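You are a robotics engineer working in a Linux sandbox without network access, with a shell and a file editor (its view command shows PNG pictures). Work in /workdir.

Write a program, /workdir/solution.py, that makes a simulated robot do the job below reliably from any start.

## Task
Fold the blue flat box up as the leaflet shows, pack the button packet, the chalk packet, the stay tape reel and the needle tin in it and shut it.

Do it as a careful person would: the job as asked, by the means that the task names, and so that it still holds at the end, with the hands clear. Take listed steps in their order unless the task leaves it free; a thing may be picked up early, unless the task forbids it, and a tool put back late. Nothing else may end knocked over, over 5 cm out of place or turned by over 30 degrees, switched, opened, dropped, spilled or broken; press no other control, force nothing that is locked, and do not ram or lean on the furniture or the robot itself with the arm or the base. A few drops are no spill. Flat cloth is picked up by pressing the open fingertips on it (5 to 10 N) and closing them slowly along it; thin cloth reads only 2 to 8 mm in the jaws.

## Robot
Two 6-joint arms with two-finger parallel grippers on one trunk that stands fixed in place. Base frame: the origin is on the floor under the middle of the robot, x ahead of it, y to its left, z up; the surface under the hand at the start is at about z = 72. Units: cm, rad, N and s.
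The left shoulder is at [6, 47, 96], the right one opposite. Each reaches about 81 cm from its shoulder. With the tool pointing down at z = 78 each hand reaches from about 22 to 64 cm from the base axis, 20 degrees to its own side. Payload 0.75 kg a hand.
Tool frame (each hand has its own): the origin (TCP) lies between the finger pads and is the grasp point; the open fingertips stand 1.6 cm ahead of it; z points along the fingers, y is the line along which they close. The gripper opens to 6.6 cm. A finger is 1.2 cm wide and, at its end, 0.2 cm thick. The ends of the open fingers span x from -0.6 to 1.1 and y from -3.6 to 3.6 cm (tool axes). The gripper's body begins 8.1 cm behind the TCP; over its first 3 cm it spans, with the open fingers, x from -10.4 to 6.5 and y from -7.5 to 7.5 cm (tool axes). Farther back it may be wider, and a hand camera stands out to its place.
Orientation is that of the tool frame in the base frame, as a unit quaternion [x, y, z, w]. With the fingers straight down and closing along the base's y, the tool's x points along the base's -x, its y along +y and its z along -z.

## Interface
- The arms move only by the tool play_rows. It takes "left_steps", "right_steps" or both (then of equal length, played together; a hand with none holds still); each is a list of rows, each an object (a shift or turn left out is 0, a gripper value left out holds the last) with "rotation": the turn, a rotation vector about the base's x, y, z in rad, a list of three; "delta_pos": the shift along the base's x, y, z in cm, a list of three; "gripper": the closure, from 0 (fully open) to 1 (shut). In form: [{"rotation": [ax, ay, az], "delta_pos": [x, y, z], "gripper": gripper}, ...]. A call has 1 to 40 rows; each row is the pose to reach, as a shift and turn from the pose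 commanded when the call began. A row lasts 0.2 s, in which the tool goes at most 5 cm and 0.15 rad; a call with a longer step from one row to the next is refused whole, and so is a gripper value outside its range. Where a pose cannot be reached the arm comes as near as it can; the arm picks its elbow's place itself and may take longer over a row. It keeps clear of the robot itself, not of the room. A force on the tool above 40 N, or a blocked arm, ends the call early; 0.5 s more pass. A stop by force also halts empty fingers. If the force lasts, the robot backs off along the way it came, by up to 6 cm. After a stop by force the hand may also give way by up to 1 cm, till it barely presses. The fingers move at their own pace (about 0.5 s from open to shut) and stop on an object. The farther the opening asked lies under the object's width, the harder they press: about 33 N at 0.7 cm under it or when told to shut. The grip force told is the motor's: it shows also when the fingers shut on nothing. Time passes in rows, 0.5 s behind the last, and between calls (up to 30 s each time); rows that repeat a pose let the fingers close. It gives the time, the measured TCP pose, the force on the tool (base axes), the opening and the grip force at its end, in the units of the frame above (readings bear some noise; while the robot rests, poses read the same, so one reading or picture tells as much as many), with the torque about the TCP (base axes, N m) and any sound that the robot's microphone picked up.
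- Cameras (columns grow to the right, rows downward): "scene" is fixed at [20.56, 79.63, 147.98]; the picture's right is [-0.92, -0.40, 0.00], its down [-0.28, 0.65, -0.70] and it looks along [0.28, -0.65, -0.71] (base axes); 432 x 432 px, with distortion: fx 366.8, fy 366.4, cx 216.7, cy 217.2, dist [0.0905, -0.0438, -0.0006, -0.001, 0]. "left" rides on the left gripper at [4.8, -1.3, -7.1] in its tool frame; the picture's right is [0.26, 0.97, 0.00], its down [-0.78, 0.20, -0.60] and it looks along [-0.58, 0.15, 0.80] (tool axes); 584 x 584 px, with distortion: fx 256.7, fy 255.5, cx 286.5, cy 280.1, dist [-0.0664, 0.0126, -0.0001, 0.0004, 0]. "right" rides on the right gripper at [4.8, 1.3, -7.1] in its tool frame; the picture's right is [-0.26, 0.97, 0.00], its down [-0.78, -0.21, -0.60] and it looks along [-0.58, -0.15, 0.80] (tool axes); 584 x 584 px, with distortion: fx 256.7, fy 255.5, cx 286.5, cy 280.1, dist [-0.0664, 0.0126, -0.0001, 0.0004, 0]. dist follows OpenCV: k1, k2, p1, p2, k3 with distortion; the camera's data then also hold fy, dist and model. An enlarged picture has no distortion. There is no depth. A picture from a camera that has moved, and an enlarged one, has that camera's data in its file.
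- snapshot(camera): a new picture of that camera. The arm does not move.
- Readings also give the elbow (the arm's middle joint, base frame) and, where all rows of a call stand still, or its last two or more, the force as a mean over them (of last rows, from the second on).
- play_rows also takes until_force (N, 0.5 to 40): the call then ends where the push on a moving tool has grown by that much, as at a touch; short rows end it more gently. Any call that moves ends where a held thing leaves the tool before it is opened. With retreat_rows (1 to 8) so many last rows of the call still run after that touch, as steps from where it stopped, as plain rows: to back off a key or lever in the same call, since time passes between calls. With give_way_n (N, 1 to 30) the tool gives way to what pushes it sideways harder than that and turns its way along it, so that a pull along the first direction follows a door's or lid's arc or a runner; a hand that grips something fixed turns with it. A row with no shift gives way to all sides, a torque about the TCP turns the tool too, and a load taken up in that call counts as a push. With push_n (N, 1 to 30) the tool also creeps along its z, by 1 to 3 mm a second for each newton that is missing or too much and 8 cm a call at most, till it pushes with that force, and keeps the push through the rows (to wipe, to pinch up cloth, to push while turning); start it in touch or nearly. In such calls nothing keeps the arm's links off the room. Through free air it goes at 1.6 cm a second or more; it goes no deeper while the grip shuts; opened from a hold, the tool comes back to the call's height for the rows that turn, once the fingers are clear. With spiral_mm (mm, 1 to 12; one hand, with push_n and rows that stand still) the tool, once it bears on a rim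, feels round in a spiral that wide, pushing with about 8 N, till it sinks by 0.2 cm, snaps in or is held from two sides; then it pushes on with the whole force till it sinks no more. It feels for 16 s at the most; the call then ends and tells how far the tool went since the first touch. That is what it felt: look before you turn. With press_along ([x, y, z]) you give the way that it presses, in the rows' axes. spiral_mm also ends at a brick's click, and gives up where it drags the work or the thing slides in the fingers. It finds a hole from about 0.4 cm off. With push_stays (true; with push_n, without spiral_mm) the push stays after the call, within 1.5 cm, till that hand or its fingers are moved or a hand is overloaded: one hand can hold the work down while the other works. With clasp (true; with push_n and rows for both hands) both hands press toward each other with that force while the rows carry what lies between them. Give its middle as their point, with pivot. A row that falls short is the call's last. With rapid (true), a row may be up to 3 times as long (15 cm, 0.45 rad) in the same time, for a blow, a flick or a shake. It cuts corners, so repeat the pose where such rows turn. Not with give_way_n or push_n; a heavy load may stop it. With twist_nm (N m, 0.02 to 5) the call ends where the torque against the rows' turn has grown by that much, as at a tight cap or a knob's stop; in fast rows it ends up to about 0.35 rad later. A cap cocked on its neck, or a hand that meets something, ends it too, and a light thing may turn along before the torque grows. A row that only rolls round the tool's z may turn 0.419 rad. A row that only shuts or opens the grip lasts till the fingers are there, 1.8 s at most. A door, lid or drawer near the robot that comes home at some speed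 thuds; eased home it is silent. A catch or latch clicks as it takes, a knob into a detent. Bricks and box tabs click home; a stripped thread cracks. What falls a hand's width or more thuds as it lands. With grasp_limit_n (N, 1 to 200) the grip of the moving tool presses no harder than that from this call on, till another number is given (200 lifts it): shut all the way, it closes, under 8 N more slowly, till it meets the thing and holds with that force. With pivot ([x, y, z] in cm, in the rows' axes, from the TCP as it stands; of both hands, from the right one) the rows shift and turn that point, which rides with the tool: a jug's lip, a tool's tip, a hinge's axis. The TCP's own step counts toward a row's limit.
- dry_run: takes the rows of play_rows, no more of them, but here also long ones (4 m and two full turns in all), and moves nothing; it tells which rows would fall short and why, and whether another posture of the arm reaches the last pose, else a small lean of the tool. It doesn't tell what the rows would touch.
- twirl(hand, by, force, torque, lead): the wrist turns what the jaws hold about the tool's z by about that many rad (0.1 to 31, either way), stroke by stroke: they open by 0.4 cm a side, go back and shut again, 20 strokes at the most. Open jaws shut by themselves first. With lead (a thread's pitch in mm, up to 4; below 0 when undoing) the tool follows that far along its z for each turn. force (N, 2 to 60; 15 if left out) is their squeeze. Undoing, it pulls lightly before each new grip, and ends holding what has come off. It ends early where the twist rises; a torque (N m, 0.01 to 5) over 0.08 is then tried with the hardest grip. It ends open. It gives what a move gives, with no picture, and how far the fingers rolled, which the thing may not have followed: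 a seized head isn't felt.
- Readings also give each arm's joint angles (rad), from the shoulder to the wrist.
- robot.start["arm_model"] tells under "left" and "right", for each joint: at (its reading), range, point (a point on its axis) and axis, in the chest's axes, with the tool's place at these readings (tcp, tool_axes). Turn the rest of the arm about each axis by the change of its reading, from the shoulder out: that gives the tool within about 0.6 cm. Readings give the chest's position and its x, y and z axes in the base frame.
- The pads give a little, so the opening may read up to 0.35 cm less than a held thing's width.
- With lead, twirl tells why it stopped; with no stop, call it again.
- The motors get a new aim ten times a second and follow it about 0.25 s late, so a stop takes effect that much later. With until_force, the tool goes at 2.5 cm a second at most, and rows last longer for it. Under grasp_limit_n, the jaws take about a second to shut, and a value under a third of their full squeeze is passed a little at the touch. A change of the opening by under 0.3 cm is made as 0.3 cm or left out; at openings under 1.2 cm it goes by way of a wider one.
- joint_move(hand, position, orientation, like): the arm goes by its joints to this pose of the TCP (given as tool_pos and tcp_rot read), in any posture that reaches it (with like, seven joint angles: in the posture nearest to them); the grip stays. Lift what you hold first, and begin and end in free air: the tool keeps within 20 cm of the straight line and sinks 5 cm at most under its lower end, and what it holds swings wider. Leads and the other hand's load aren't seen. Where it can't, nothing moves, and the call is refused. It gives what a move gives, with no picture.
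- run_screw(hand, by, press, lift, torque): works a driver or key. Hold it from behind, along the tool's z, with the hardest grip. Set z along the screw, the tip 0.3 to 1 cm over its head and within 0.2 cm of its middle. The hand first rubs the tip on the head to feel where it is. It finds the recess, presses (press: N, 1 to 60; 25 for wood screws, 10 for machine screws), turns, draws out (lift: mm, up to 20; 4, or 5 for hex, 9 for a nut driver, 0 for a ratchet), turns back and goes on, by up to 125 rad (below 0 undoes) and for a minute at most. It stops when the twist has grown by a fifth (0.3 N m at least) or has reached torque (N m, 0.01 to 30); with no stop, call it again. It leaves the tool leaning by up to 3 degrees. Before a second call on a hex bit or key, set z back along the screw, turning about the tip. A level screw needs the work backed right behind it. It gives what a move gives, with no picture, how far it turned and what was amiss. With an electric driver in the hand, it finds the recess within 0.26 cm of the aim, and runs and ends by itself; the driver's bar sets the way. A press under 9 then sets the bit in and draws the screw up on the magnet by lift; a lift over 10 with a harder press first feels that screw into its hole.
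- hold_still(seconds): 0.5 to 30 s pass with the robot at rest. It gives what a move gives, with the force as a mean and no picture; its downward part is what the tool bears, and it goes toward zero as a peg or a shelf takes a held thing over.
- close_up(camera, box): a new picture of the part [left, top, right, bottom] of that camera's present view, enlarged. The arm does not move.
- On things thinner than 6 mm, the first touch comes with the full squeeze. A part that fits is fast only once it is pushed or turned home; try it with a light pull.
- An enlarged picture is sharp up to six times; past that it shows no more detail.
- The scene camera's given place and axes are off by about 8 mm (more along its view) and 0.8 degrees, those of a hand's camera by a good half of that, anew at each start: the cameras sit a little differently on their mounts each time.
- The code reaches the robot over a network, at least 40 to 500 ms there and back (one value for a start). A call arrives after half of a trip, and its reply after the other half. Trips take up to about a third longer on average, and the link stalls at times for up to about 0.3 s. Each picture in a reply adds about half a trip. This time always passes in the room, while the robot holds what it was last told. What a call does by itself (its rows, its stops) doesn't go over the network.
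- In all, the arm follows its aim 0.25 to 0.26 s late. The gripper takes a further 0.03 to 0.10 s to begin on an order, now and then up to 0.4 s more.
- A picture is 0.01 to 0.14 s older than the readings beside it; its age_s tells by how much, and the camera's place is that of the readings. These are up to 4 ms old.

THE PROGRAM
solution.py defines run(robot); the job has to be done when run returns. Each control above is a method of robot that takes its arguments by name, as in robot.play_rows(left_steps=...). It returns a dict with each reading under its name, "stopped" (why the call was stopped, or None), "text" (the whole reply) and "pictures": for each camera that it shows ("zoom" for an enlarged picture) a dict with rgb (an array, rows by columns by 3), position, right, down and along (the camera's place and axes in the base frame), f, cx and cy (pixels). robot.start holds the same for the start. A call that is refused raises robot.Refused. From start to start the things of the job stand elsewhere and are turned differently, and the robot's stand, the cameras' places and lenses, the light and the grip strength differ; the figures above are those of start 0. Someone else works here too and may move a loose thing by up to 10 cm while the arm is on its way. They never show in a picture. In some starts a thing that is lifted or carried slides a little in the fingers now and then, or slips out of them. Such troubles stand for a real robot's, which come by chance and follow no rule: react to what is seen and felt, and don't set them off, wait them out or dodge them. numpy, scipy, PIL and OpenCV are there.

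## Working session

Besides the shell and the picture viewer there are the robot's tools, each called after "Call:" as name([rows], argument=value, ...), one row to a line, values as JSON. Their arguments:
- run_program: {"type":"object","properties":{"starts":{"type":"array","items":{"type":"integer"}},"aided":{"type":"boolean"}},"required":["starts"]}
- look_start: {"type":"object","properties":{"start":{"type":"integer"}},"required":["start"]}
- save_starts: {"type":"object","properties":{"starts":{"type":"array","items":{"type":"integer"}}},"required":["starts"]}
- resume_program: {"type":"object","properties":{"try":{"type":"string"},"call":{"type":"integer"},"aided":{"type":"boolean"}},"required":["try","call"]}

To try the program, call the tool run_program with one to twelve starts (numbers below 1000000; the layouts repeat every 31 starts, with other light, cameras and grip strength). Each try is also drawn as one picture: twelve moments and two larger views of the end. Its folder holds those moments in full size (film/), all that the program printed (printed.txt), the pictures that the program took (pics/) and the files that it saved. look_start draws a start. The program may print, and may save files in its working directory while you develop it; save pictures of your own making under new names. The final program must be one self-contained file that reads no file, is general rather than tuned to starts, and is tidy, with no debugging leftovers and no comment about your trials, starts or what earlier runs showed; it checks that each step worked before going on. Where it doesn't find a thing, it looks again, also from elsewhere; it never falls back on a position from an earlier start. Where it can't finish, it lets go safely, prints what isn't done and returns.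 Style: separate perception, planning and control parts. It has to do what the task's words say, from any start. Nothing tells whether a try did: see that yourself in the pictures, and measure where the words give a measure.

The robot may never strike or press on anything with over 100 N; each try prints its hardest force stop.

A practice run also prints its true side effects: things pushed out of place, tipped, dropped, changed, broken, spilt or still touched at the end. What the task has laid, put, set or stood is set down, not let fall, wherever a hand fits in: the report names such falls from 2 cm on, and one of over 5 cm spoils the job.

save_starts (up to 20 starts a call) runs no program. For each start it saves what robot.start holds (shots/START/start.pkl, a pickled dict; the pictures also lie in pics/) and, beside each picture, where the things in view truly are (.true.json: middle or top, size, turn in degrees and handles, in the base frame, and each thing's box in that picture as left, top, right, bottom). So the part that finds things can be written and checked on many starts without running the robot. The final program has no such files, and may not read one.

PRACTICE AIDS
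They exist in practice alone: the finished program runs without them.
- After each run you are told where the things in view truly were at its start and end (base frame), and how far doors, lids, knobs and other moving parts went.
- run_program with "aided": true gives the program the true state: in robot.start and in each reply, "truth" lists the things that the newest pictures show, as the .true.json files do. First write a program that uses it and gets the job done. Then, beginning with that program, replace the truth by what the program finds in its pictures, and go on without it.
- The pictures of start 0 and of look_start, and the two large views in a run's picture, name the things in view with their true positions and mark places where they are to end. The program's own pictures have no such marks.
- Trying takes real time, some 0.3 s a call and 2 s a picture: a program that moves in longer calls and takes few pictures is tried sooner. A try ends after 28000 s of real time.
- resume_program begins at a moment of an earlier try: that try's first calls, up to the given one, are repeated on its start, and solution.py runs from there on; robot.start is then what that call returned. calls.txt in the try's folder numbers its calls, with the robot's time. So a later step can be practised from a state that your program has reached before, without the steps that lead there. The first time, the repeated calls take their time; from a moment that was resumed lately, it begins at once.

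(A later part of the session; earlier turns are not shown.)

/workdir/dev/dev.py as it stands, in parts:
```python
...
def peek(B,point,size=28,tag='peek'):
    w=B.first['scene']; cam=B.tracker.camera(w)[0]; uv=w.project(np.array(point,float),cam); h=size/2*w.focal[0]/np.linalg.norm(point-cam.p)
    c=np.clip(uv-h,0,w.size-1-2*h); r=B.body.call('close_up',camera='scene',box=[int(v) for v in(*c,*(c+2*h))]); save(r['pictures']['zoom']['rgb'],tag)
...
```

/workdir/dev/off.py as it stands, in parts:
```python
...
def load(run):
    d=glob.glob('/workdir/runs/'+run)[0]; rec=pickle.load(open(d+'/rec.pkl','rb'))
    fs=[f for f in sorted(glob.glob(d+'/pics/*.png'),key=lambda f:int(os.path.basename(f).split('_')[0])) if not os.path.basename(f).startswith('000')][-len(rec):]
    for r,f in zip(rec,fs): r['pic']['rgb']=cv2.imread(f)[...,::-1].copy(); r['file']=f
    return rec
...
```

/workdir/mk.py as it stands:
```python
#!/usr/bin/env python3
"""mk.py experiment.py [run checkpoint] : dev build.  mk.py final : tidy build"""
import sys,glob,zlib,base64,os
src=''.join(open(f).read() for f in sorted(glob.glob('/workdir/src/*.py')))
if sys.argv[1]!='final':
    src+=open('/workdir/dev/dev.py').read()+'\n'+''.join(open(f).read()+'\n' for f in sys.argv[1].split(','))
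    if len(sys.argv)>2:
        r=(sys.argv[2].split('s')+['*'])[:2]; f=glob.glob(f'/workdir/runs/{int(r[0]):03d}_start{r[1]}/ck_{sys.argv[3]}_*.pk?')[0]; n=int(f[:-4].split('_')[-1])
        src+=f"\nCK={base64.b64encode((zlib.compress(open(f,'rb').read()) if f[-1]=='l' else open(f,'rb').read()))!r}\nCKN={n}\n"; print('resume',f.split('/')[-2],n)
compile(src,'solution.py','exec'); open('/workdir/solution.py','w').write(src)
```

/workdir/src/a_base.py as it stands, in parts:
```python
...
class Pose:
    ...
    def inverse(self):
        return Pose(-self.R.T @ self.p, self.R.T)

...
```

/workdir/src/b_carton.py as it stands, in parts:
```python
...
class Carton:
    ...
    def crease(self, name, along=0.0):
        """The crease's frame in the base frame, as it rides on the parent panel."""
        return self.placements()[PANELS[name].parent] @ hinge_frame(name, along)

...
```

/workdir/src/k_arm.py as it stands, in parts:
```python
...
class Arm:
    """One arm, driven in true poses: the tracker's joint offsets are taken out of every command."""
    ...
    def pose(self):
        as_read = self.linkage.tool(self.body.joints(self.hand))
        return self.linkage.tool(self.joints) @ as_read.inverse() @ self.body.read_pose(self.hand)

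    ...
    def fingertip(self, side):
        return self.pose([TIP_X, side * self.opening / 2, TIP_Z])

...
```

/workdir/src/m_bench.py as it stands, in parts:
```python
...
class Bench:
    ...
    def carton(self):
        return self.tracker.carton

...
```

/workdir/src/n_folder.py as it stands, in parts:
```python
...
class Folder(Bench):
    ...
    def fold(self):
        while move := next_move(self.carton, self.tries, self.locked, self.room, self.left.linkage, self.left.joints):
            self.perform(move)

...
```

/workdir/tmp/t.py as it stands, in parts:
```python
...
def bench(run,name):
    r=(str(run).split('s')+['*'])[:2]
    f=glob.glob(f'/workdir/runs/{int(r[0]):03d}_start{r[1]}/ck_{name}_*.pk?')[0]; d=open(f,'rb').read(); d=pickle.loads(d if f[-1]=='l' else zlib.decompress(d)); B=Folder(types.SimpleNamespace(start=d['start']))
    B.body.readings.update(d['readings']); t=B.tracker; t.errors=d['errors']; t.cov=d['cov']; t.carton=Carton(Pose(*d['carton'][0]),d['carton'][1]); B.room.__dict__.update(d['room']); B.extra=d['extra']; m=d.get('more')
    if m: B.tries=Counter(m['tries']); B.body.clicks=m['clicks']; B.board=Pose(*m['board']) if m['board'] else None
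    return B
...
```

```bash
cd /workdir; cat runs/051*/log.txt | cut -c1-230
```

```text
found (32.7,22.9,-115)[0.0,-0.3,-0]  edge 17.0 far 65.0 board [ 37.5 -11.   72.8]
m00 #22 pry LS e(0, 0.99) v2:0.77 (32.3,22.8,-114)[-0.0,-0.4,0] LS5
m01 #42 pry LS e(0, 0.99) v2:0.66 (31.5,20.3,-114)[0.0,-0.3,-1] LS30
   unsure 2 0.57 {'LS': (42, 46, 175)}
   unsure 4 0.58 {'LS': (42, 139, 318)}
m02 #69 pry LS e(0, 0.99) v5:0.64 (30.7,19.5,-114)[0.0,-0.3,-1] LS42
m03 #96 pinch LS e(1, 0.8) v2:0.70 (30.6,19.1,-115)[0.1,-0.3,-0] LS84
   ! 133 play_rows stopped in row 2 (left hand): the held thing left the tool; the commanded pose is now the measured one []
m04 #115 pry RS e(1, 0.84) v2:0.68 (30.7,19.5,-115)[0.0,-0.3,0] LS84 RS28
m05 #141 pry RS e(1, 0.95) v2:0.70 (31.1,21.1,-116)[-0.0,-0.3,-1] LS85 RS47
m06 #167 pinch RS e(4, 0.86) v2:0.79 (31.2,20.9,-118)[0.1,-0.3,-0] LS84 RS84
   unsure 2 0.77 {'LFE': (87, 31, 70)}
m07 #185 pinch LFE e(1, 0.92) v4:0.76 (32.2,20.9,-115)[0.0,-0.3,-0] LS82 LFE87 RS84
   unsure 2 0.71 {'RBE': (88, 22, 51)}
   unsure 4 0.70 {'RBE': (88, 40, 96)}
   unsure 5 0.72 {'RBE': (88, 51, 125)}
   unsure 6 0.71 {'RBE': (88, 61, 154)}
m08 #211 pinch RBE e(1, 0.47) v6:0.71 (31.6,20.4,-114)[0.1,-0.3,-1] LS82 LFE87 RS85 RBE88
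m09 #241 pinch >(40,41,-106) e(2, 1.0) v2:0.82 (40.6,41.1,-107)[0.3,-0.5,-1] LS83 LFE87 RS85 RBE88
m10 #258 pinch LBE e(0, 0.67) v2:0.79 (40.7,41.3,-105)[0.2,-0.5,-1] LS85 LFE89/86 LBE91 RS85 RBE88
m11 #280 pinch RFE e(0, 0.91) v2:0.79 (41.9,40.7,-110)[0.3,-0.5,-0] LS85 LFE87 LBE92 RS84 RFE83 RBE88
m12 #303 pinch >(33,44,-166) e(1, 1.0) v2:0.76 (33.0,43.5,-166)[0.3,-0.3,-0] LS85 LFE87? LBE91 RS84 RFE84 RBE88
m13 #321 pinch FW e(1, 0.74) v2:0.76 (32.7,44.1,-166)[0.2,-0.3,-1] FW52 LS85 LFE88 LBE92 RS83 RFE88 RBE89
   ! 371 play_rows stopped in row 2 (left hand): the force on the tool passed its limit at 43 N (the readings are from after the stop); the commanded pose is now the measured one []
m14 #346 roll IW e(1, 0.77) MISHAP:play/clamp v2:0.80 (31.8,44.9,-166)[0.2,-0.3,-1] FW51 WT41/29 IW61/72 LS86 LFE90 LBE92 RS86 RFE91 RBE89
TROUBLE there is no room to work on the inner wall
end #379 clock 746.5 real 1246
found (39.5,12.9,-15)[-0.2,-0.5,-1]  edge 18.5 far 72.5 board [ 38.  -19.5  72.8]
m00 #21 pry LS e(1, 0.36) v2:0.85 (39.4,13.1,-16)[-0.2,-0.5,-0] 
m01 #42 pry LS e(1, 0.37) v2:0.83 (39.2,13.2,-16)[-0.2,-0.5,-0] 
m02 #65 pry LS e(1, 0.39) v2:0.82 (39.0,13.3,-16)[-0.2,-0.5,-1] LS7
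   ! 106 play_rows stopped in row 2 (left hand): the held thing left the tool; the commanded pose is now the measured one []
m03 #88 pry LS e(1, 0.41) v2:0.77 (39.0,13.2,-17)[-0.1,-0.5,-1] LS25
m04 #114 pry LS e(1, 0.31) v2:0.82 (41.0,12.1,-14)[-0.2,-0.5,-1] LS56
m05 #140 pinch >(42,40,-110) e(3, 0.99) v2:0.85 (42.2,39.4,-111)[0.1,-0.6,0] LS57
m06 #158 pinch LS e(3, 0.92) v2:0.82 (42.0,39.0,-111)[0.0,-0.5,0] LS79
m07 #177 pry RS e(1, 0.99) v2:0.85 (42.2,40.0,-112)[0.1,-0.6,-0] LS80 RS5
m08 #201 pry RS e(1, 0.99) v2:0.84 (43.5,42.1,-112)[0.1,-0.6,-0] LS80 RS30
m09 #230 pry RS e(1, 0.99) v2:0.81 (43.8,43.9,-112)[0.1,-0.5,-0] LS82/79 RS43
m10 #253 pinch RS e(0, 0.79) v2:0.86 (43.2,44.1,-112)[0.1,-0.6,-0] LS80 RS84
m11 #273 pinch LFE e(1, 0.99) v2:0.76 (44.4,43.7,-109)[0.1,-0.5,-0] LS80 LFE84 RS85
m12 #295 pinch RFE e(0, 0.98) v2:0.75 (45.0,43.2,-110)[0.1,-0.5,-1] LS80 LFE83 RS85 RFE86
m13 #317 pinch >(38,37,-102) e(2, 1.0) v2:0.84 (37.7,37.0,-102)[-0.0,-0.5,-1] LS79 LFE84 RS85 RFE88
m14 #334 pinch LS e(1, 0.91) v2:0.79 (37.1,36.0,-102)[0.1,-0.4,-1] LS81 LFE83 RS85 RFE87
m15 #353 pinch LBE e(0, 0.38) v2:0.79 (36.8,36.8,-103)[0.0,-0.5,0] LS80 LFE84 LBE88 RS85 RFE87
m16 #375 pinch RBE e(1, 0.52) v2:0.80 (36.1,36.3,-99)[-0.1,-0.5,0] LS81? LFE84 LBE88 RS85 RFE89 RBE85
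m17 #398 pinch >(36,52,-155) e(2, 0.53) v2:0.80 (36.6,51.5,-156)[0.2,-0.4,-0] LS82 LFE83 LBE88 RS85 RFE89 RBE86
m18 #415 pinch FW e(1, 0.63) v2:0.70 (36.4,51.4,-156)[0.1,-0.4,-0] FW52 LS80 LFE86 LBE90 RS84 RFE88 RBE89/85
   unsure 2 0.71 {'FW': (57, 42, 86), 'WT': (21, 33, 64), 'IW': (18, 3, 27), 'LS': (81, 67, 89), 'LFE': (86, 0, 0), 'RS': (85, 43, 72), 'RFE': (87, 0, 0)}
m19 #441 roll IW e(1, 0.71) v4:0.76 (39.2,46.7,-155)[0.2,-0.5,-0] FW20 WT50/35 IW29/44 LS81 LFE82 LBE90 RS84 RFE89 RBE86
   ! 486 play_rows stopped in row 3 (left hand): the force on the tool passed its limit at 41 N (the readings are from after the stop); the commanded pose is now the measured one []
m20 #479 pinch FW e(1, 0.53) MISHAP:play/take v2:0.79 (39.7,47.1,-156)[0.1,-0.5,-0] FW22 WT47/35 IW31/44 LS81 LFE82 LBE89 RS85 RFE89 RBE87
m21 #495 pinch >(35,48,-164) e(1, 1.0) v2:0.77 (34.2,47.5,-163)[0.2,-0.4,-1] FW21 WT47/35 IW31/44 LS81 LFE80 LBE91/88 RS85 RFE88 RBE88/85
   ! 519 play_rows stopped in row 3 (left hand): the force on the tool passed its limit at 46 N (the readings are from after the stop); the commanded pose is now the measured one []
m22 #513 pinch FW e(1, 0.7) MISHAP:play/take v2:0.78 (34.7,47.8,-164)[0.0,-0.5,0] FW21 WT48/35 IW31/44 LS82 LFE82 LBE89 RS85 RFE90 RBE87
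   ! 534 play_rows stopped in row 3 (left hand): the force on the tool passed its limit at 46 N (the readings are from after the stop); the commanded pose is now the measured one []
m23 #528 pinch FW e(1, 0.68) MISHAP:play/take v2:0.78 (35.0,47.9,-165)[0.1,-0.4,0] FW21 WT46/35 IW34/44 LS82 LFE82 LBE89 RS85 RFE90 RBE87
   ! 549 play_rows stopped in row 3 (left hand): the force on the tool passed its limit at 48 N (the readings are from after the stop); the commanded pose is now the measured one []
m24 #543 pinch FW e(1, 0.65) MISHAP:play/take v2:0.78 (35.6,48.3,-166)[0.0,-0.4,0] FW22 WT43/35 IW36/44 LS82 LFE82 LBE89 RS85 RFE90 RBE87
m25 #558 pinch FW  v2:0.78 (35.6,48.3,-166)[0.0,-0.4,0] FW22 WT43/35 IW36/44 LS82 LFE82 LBE89 RS85 RFE90 RBE87
TROUBLE the front wall would not go where it should
end #558 clock 1117.8 real 1685
```

```bash
cd /workdir; cat > dev/x.py <<'E'
def experiment(B):
    global VERB
    VERB=('FW','WT','IW','LS','LFE'); STOP[0]=lambda B,m:B.count>14
    p0=Arm.play; n=[0]
    def pl(arm,*a,**k):
        r=p0(arm,*a,**k)
        if sys._getframe(2).f_code.co_name=='roll':
            n[0]+=1
            if n[0] in(1,4,7,9): peek(B,B.carton.crease('front wall')([-2,0,4]),26)
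        return r
    Arm.play=pl
    B.fold()
E
./mk.py dev/x.py 51s13 m14
```

```text
resume 051_start13 346
```

Call:
resume_program(try="051_start13", call=346, aided=true)

```text
start 13: the program ran to its end; ended at 749 s after 38 calls; force stops 0; side effects: none; picture: runs/052_start13/film.png
truly, at the start (base frame, cm): blue flat box middle [32.7, 22.6, 72.1], turned -115.0 degrees; button packet middle [42.3, -9.8, 73.6], turned 154.0 degrees; blue flat box inside top [32.9, 22.6, 72.3], turned -115.0 degrees; chalk packet middle [30.8, -13.8, 73.6], turned 154.0 degrees; stay tape reel middle [34.6, -6.1, 73.6], turned 154.0 degrees; needle tin middle [38.5, -17.6, 73.6], turned 154.0 degrees; blue flat box back wall middle [41.6, 18.5, 72.1], turned to -0.0 degrees (shut 90.0, open 0.0); blue flat box right side middle [27.8, 12.2, 72.1], turned to 0.0 degrees (shut 90.0, open 0.0); blue flat box right back ear middle [36.6, 8.1, 72.1], turned to 0.0 degrees (shut 90.0, open 0.0); blue flat box left side middle [37.6, 33.0, 72.1], turned to 0.0 degrees (shut 90.0, open 0.0); blue flat box left back ear middle [46.4, 28.9, 72.1], turned to 0.0 degrees (shut 90.0, open 0.0); blue flat box lid middle [49.9, 14.5, 72.1], turned to 0.0 degrees (shut 90.0, open 0.0); blue flat box front wall middle [23.9, 26.8, 72.1], turned to -0.0 degrees (shut 90.0, open 0.0); trimmings board middle [36.6, -11.8, 72.4], turned 154.0 degrees; blue flat box wall top middle [21.4, 27.9, 72.1], turned to -0.0 degrees (shut 90.0, open 0.0); blue flat box right lid wing middle [45.8, 4.9, 72.1], turned to 0.0 degrees (shut 90.0, open 0.0)
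truly, at the end (base frame, cm): blue flat box middle [31.9, 43.7, 72.2], turned -167.0 degrees; button packet middle [42.3, -9.8, 73.6], turned 154.0 degrees; blue flat box inside top [32.0, 43.5, 72.3], turned -167.0 degrees; chalk packet middle [30.8, -13.8, 73.6], turned 154.0 degrees; stay tape reel middle [34.6, -6.1, 73.6], turned 154.0 degrees; needle tin middle [38.5, -17.6, 73.6], turned 154.0 degrees; blue flat box inner wall middle [30.0, 52.2, 77.9], turned to 74.9 degrees (shut 90.0, open 0.0); blue flat box left side middle [41.1, 45.8, 74.5], turned to 84.5 degrees (shut 90.0, open 0.0); blue flat box left front ear middle [36.6, 52.1, 74.8], turned to 87.7 degrees (shut 90.0, open 0.0); blue flat box wall top middle [29.6, 53.8, 76.2], turned to 15.1 degrees (shut 90.0, open 0.0); blue flat box left back ear middle [40.1, 38.3, 74.7], turned to 88.8 degrees (shut 90.0, open 0.0); blue flat box front wall middle [29.9, 52.3, 74.0], turned to 52.3 degrees (shut 90.0, open 0.0); blue flat box right front ear middle [24.0, 49.2, 74.8], turned to 87.7 degrees (shut 90.0, open 0.0); blue flat box right back ear middle [27.0, 35.1, 74.7], turned to 87.4 degrees (shut 90.0, open 0.0); blue flat box right side middle [22.8, 41.5, 74.5], turned to 84.4 degrees (shut 90.0, open 0.0); blue flat box back wall middle [34.2, 34.2, 72.2], turned to -0.0 degrees (shut 90.0, open 0.0)
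truly, parts that move: blue flat box back wall turns from 90 (shut) to 0 (open) degrees: -0 at the start, -2.6 to 1.9 on the way, -0 at the end; blue flat box right side turns from 90 (shut) to 0 (open) degrees: 0 at the start, 0 to 140.7 on the way, 84.4 at the end; blue flat box right back ear turns from 90 (shut) to 0 (open) degrees: 0 at the start, -9.8 to 151.6 on the way, 87.4 at the end; blue flat box left side turns from 90 (shut) to 0 (open) degrees: 0 at the start, 0 to 140.8 on the way, 84.5 at the end; blue flat box left back ear turns from 90 (shut) to 0 (open) degrees: 0 at the start, -10.1 to 156.3 on the way, 88.8 at the end; blue flat box lid turns from 90 (shut) to 0 (open) degrees: 0 at the start, -1.8 to 0.5 on the way, 0 at the end; blue flat box front wall turns from 90 (shut) to 0 (open) degrees: -0 at the start, -0 to 90.9 on the way, 52.3 at the end; blue flat box wall top turns from 90 (shut) to 0 (open) degrees: -0 at the start, -0 to 29.5 on the way, 15.1 at the end
```

```bash
cd /workdir; ./sheet.py v_ -c 2 -s 500 | cut -c1-200
```

```text
  #350 l pl/glide tip [ -0.14 -14.21   8.8 ] el 53 F [-1. -2.  2.] M [ 0.  -0.1 -0. ] w 2.0 | FW=51 WT=1 IW=1 LS=84 LFE=88
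  #351 l pl/glide tip [  0.29 -13.67   8.33] el 52 F [3. 1. 1.] M [-0.  -0.   0.1] w 2.0 | FW=51 WT=1 IW=1 LS=84 LFE=88
  #352 l pl/glide tip [  0.19 -13.82   8.32] el 52 F [2. 1. 0.] M [ 0.1  0.1 -0. ] w 2.0 | FW=51 WT=1 IW=1 LS=84 LFE=88
  #353 l pl/glide tip [ -0.52 -12.97   6.79] el 53 F [-1. -2.  2.] M [ 0.  -0.1 -0. ] w 2.0 | FW=51 WT=1 IW=1 LS=84 LFE=88
  #354 l pl/play tip [ -0.07 -12.47   6.54] el 53 F [-1. -2.  2.] M [0.  0.  0.1] w 0.18 | FW=46 WT=2 IW=3 LS=84 LFE=88
  #355 l pl/play tip [ 0.24 -8.69  8.05] el 78 F [ 2. -1.  4.] M [ 0.2  0.3 -0.1] w 0.18 | FW=60 WT=15 IW=26 LS=84 LFE=88
  #356 l pl/press tip [ 0.23 -8.83  7.87] el 78 F [ 3. -2.  9.] M [0.  0.1 0. ] w 0.18 | FW=57 WT=15 IW=30 LS=84 LFE=88
  #357 l pl/press tip [ 0.24 -8.95  7.84] el 78 F [-1. -0.  7.] M [ 0.1  0.3 -0. ] w 0.18 | FW=56 WT=15 IW=31 LS=84 LFE=88
  #358 l pl/play tip [ 0.57 -6.77  7.37] el 50 F [ 2. -3.  8.] M [-0.   0.1 -0. ] w 0.18 | FW=61 WT=15 IW=54 LS=84 LFE=88
  #359 l pl/play tip [ 0.19 -4.18  6.17] el 17 F [ 4. -3.  7.] M [-0.  0. -0.] w 0.18 | FW=75 WT=14 IW=75 LS=84 LFE=88
  #360 l pl/press tip [ 0.19 -4.18  6.07] el 17 F [-1. -2. 11.] M [-0.5  0.  -0.2] w 0.18 | FW=75 WT=14 IW=76 LS=84 LFE=88
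  #361 l pl/press tip [ 0.17 -4.42  5.92] el 17 F [ 0. -2. 12.] M [-0.6  0.1 -0.2] w 0.22 | FW=71 WT=14 IW=81 LS=84 LFE=88
  #362 l pl/play tip [ 0.26 -3.82  4.08] el 21 F [ 2. -2.  9.] M [ 0.1  0.  -0.3] w 1.78 | FW=74 WT=10 IW=103 LS=85 LFE=89
  #364 l pl/play tip [ 0.09 -2.86  3.79] el 45 F [-0.  2.  0.] M [-0.2  0.   0.1] w 2.07 | FW=80 WT=9 IW=106 LS=86 LFE=92
  #365 l pl/play tip [-0.03 -2.93  4.53] el 70 F [-3.  2.  0.] M [-0.1 -0.   0.1] w 2.37 | FW=74 WT=8 IW=104 LS=85 LFE=87
  #366 l pl/play tip [-0.05 -2.69  5.12] el 83 F [-3.  1.  1.] M [-0.1 -0.1  0. ] w 2.37 | FW=76 WT=8 IW=104 LS=84 LFE=88
  #368 l pl/play tip [-0.09 -3.81  4.93] el 83 F [-2.  1.  3.] M [-0.   0.1  0. ] w 0.0 | FW=75 WT=8 IW=104 LS=84 LFE=87
  #369 l pl/play tip [ 0.14 -4.19  4.72] el 72 F [ 2. -1.  3.] M [ 0.  0. -0.] w 0.0 | FW=75 WT=8 IW=107 LS=86 LFE=88
  #370 l pl/play tip [ 0.13 -4.71  4.91] el 72 F [-1.  2. -0.] M [ 0.1  0.  -0.1] w 2.63 | FW=81 WT=8 IW=106 LS=84 LFE=88
  #372 l pl/play tip [-0.15 -6.38  5.32] el 76 F [-1.  2.  1.] M [0.1 0.  0. ] w 5.4 | FW=78 WT=7 IW=105 LS=84 LFE=88
  #373 l pl/play tip [-0.17 -6.27  4.07] el 85 F [-1.  1.  5.] M [ 0.1 -0.1  0. ] w 4.4 | FW=81 WT=8 IW=113 LS=87 LFE=89
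  #375 l pl/play tip [-0.09 -6.25  2.38] el 90 F [-1.  0.  3.] M [ 0.1 -0.   0. ] w 3.0 | FW=89 WT=9 IW=131 LS=88 LFE=90
   ! 376 play_rows stopped in row 5 (left hand): the held thing left the tool; the commanded pose is now the measured one []
  #376 l pl/play tip [-0.09 -6.8   1.68] el 90 F [-1. -1.  0.] M [ 0.  -0.1 -0. ] w 2.0 | FW=90 WT=29 IW=130 LS=89 LFE=90
  #377 l pl/unloa tip [-0.05 -6.81  1.68] el 90 F [ 0. -0.  0.] M [0.  0.1 0.1] w 1.96 | FW=90 WT=30 IW=130 LS=89 LFE=90
  #378 l pl/grip tip [-0.06 -6.84  1.7 ] el 90 F [1. 1. 1.] M [ 0.1  0.  -0.1] w 4.0 | FW=77 WT=18 IW=104 LS=88 LFE=88
  #379 l pl/glide tip [ 0.17 -6.88  5.31] el 90 F [-1.  0. -4.] M [0.1 0.1 0. ] w 4.03 | FW=73 WT=18 IW=100 LS=87 LFE=88
  #380 l pl/glide tip [ 0.02 -6.97 11.82] el 90 F [ 1.  0. -3.] M [0. 0. 0.] w 6.59 | FW=52 WT=15 IW=75 LS=84 LFE=88
m14 #347 roll IW e(1, 0.77) MISHAP:play/roll v2:0.70 (31.6,44.0,-166)[0.3,-0.3,-1] FW51 WT9/15 IW150/75 LS86 LFE88 LBE91 RS86 RFE88 RBE89
TROUBLE there is no room to work on the inner wall
end #38 clock 748.6 real 73

/workdir/runs/052_start13 4
```

View /workdir/tmp/s.png

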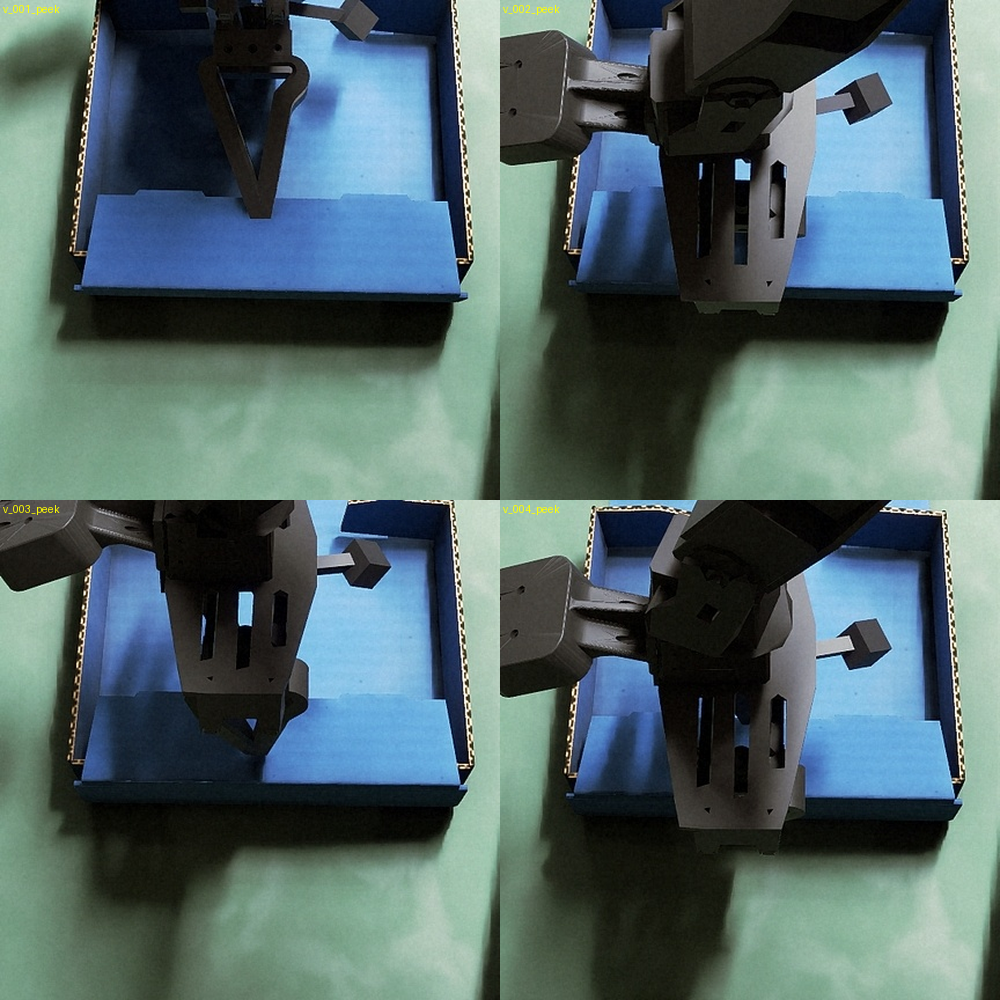

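```bash
cd /workdir; cat > tmp/c.py <<'E'
exec(open('/workdir/tmp/t.py').read())
run,ck,name,a,b=sys.argv[1:6]; a,b=int(a),int(b)
B=bench(run,ck); r=(run.split('s')+['*'])[:2]; C=pickle.load(open(glob.glob(f'/workdir/runs/{int(r[0]):03d}_start{r[1]}/calls.pkl')[0],'rb')); H=B.carton.crease(name); I=H.inverse()
for i in range(a,b):
    c,args,rep=C[i]; B.body.readings.update(rep); arm=B.left
    if c!='play_rows': continue
    t=sorted([I(arm.fingertip(s))[[0,2]] for s in(1,-1)],key=lambda v:v[0]); z=I.R@arm.pose.R[:,2]
    print(i+1,'in',t[0],'out',t[1],f'lean {np.degrees(np.arctan2(z[0],-z[2])):.1f}','F',(H.R.T@arm.force).round(),f"M {(H.R.T@arm.torque)[1]:.2f} w {arm.opening} g {rep['left_grip_force']:.0f}",args.get('grasp_limit_n',''))
E
python3 tmp/c.py 51s15 m00 'left side' 23 38; echo;  python3 tmp/c.py 51s15 m02 'left side' 67 83; echo; python3 tmp/c.py 51s13 m00 'left side' 24 38;  echo; python3 tmp/c.py 51s13 m04 'right side' 118 137
```

```text
24 in [-0.76  0.57] out [5.24 0.36] lean -2.1 F [ 3. -2.  3.] M -0.05 w 6.0 g 0 200
25 in [-0.86  0.57] out [5.13 0.35] lean -2.1 F [ 3. -0.  2.] M -0.07 w 6.0 g 0 
26 in [-0.85  0.54] out [5.15 0.37] lean -1.6 F [ 4. -2.  1.] M 0.04 w 6.0 g 0 
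27 in [-0.82  0.2 ] out [5.15 0.03] lean -1.6 F [ 6. -4.  9.] M 0.11 w 5.97 g 0 
28 in [-0.96  0.19] out [ 4.98 -0.02] lean -1.9 F [ 4.  3. 18.] M 0.44 w 5.94 g 0 
29 in [-0.96  0.18] out [ 4.94 -0.03] lean -2.0 F [ 7. -0. 23.] M 0.54 w 5.91 g 0 
30 in [-0.95  0.21] out [ 4.56 -0.01] lean -2.3 F [ 4. -0. 24.] M 0.36 w 5.52 g 6 5
31 in [-0.96  0.2 ] out [ 4.56 -0.07] lean -2.9 F [ 4.  1. 29.] M -0.44 w 5.52 g 7 
32 in [-0.97  0.2 ] out [4.51 0.62] lean 4.4 F [ 9. -2. 21.] M 0.64 w 5.49 g 6 6
33 in [-0.62  0.25] out [3.37 1.12] lean 12.4 F [ 0.  2. 16.] M 0.43 w 4.08 g 0 7
34 in [-0.05  0.3 ] out [3.62 1.2 ] lean 13.8 F [-0.  0.  0.] M 0.07 w 3.78 g 0 
35 in [-0.22  0.29] out [4.81 1.55] lean 14.1 F [-3.  1. -3.] M 0.06 w 5.19 g 0 200
36 in [-0.58  4.65] out [4.43 6.01] lean 15.2 F [ 2. -0. -4.] M 0.04 w 5.19 g 0 
37 in [-2.13  7.56] out [4.24 9.19] lean 14.3 F [ 1. -0. -3.] M 0.10 w 6.57 g 0 200

68 in [-0.66  0.71] out [5.31 0.52] lean -1.8 F [ 3. -2.  1.] M 0.00 w 5.97 g 0 200
69 in [-0.86  0.73] out [5.1  0.48] lean -2.4 F [ 2. -0.  2.] M -0.03 w 5.97 g 0 
70 in [-0.88  0.47] out [5.09 0.27] lean -1.9 F [2. 0. 2.] M 0.04 w 5.97 g 0 
71 in [-0.79  0.21] out [5.15 0.04] lean -1.6 F [ 5. -3. 10.] M 0.12 w 5.94 g 0 
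72 in [-0.81  0.2 ] out [5.06 0.01] lean -1.8 F [ 6.  2. 21.] M 0.46 w 5.88 g 0 
73 in [-0.81  0.19] out [5.06 0.  ] lean -1.8 F [ 6. -0. 26.] M 0.69 w 5.88 g 0 
74 in [-0.8  0.2] out [4.66 0.01] lean -2.0 F [ 5.  0. 23.] M 0.52 w 5.46 g 7 5
75 in [-0.8  0.2] out [ 4.66 -0.  ] lean -2.1 F [ 4.  2. 26.] M 0.27 w 5.46 g 7 
76 in [-0.77  0.2 ] out [ 4.65 -0.08] lean -3.0 F [ 4. -1. 30.] M -0.83 w 5.43 g 6 
77 in [-0.79  0.18] out [4.6  0.56] lean 4.0 F [10. -3. 24.] M 0.65 w 5.4 g 5 6
78 in [-0.78  0.2 ] out [4.43 1.36] lean 12.6 F [ 4.  1. 19.] M 0.71 w 5.34 g 7 7
79 in [-0.62  0.25] out [3.38 1.71] lean 20.1 F [-0.  2. 18.] M 0.39 w 4.26 g 0 8
80 in [0.16 0.47] out [3.54 1.81] lean 21.6 F [-2. -0.  0.] M 0.10 w 3.63 g 0 
81 in [-0.03  0.37] out [4.62 2.25] lean 21.9 F [-5.  2. -3.] M 0.01 w 5.01 g 0 200
82 in [-1.15  4.59] out [3.46 6.56] lean 23.3 F [ 1. -1. -3.] M 0.06 w 5.01 g 0 
83 in [-2.82  7.17] out [3.32 9.6 ] lean 21.7 F [ 1. -0. -3.] M 0.10 w 6.6 g 0 200

25 in [-0.61  0.48] out [5.37 0.27] lean -2.0 F [ 1. -1.  1.] M 0.07 w 5.99 g 0 200
26 in [-0.67  0.12] out [ 5.32 -0.09] lean -2.0 F [ 2.  4. 10.] M 0.28 w 5.99 g 0 
27 in [-0.71  0.11] out [ 5.2 -0.1] lean -2.0 F [ 7. -2. 20.] M 0.44 w 5.92 g 0 
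28 in [-0.71  0.1 ] out [ 5.2  -0.11] lean -2.0 F [ 5.  0. 26.] M 0.69 w 5.92 g 0 
29 in [-0.74  0.1 ] out [ 4.62 -0.09] lean -2.0 F [ 2.  1. 26.] M 0.62 w 5.37 g 6 5
30 in [-0.77  0.11] out [ 4.59 -0.15] lean -2.8 F [ 6.  1. 24.] M 0.12 w 5.37 g 7 
31 in [-0.77  0.12] out [4.54 0.56] lean 4.7 F [ 6.  1. 29.] M 0.80 w 5.33 g 6 6
32 in [-0.9   0.15] out [4.27 1.3 ] lean 12.5 F [ 8.  1. 24.] M 0.64 w 5.29 g 4 7
33 in [-0.75  0.18] out [2.66 1.49] lean 21.0 F [ 1. -4. 19.] M 0.25 w 3.66 g 0 8
34 in [-0.4  0.3] out [3.09 1.73] lean 22.3 F [-1. -5. -4.] M -0.02 w 3.77 g 0 
35 in [-0.78  0.67] out [4.02 2.6 ] lean 22.0 F [-2. -3. -4.] M 0.04 w 5.18 g 0 200
36 in [-2.12  5.06] out [2.67 7.05] lean 22.6 F [ 1.  1. -4.] M 0.02 w 5.18 g 0 
37 in [-3.4   7.27] out [2.71 9.73] lean 22.0 F [ 0. -1. -3.] M 0.01 w 6.59 g 0 200

119 in [-0.66  0.54] out [5.33 0.4 ] lean -1.3 F [ 2. -0.  1.] M 0.01 w 5.99 g 0 
120 in [-0.82  0.24] out [5.16 0.06] lean -1.8 F [ 0. -1. 13.] M 0.44 w 5.99 g 0 
121 in [-0.91  0.23] out [4.96 0.02] lean -2.1 F [ 6. -2. 17.] M 0.36 w 5.88 g 0 
122 in [-0.96  0.23] out [4.91 0.  ] lean -2.2 F [ 8.  3. 23.] M 0.65 w 5.88 g 0 
123 in [-0.98  0.23] out [4.94 0.  ] lean -2.2 F [ 4. -3. 25.] M 0.69 w 5.92 g 0 
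124 in [-0.98  0.23] out [4.49 0.  ] lean -2.4 F [ 4. -2. 28.] M 0.95 w 5.48 g 7 5
125 in [-0.99  0.24] out [ 4.49 -0.03] lean -2.9 F [ 4. -4. 23.] M 0.11 w 5.48 g 7 
126 in [-0.97  0.24] out [4.46 0.6 ] lean 3.8 F [ 6.  4. 27.] M 0.94 w 5.44 g 5 6
127 in [-1.02  0.25] out [4.22 1.4 ] lean 12.3 F [ 7. -2. 26.] M 0.72 w 5.37 g 7 7
128 in [-1.01  0.25] out [4.   2.08] lean 20.0 F [ 6.  1. 25.] M 0.70 w 5.33 g 6 8
129 in [-1.04  0.28] out [3.55 2.76] lean 28.4 F [ 5.  1. 23.] M 0.46 w 5.22 g 6 8
130 in [-1.05  0.32] out [3.06 3.36] lean 36.5 F [ 6. -2. 24.] M 0.35 w 5.11 g 6 8
131 in [-1.06  0.35] out [2.45 3.85] lean 44.8 F [ 8.  2. 22.] M 0.14 w 4.96 g 6 8
133 in [0.51 1.41] out [2.98 4.11] lean 47.6 F [ 0.  2. -2.] M 0.10 w 3.66 g 0 
134 in [0.16 1.29] out [3.59 5.02] lean 47.5 F [-1.  3. -4.] M -0.05 w 5.07 g 0 200
135 in [-3.07  4.76] out [0.34 8.51] lean 47.8 F [ 1.  4. -3.] M 0.02 w 5.07 g 0 
136 in [-4.06  6.73] out [ 0.42 11.56] lean 47.2 F [ 2.  4. -4.] M -0.04 w 6.59 g 0 200
```

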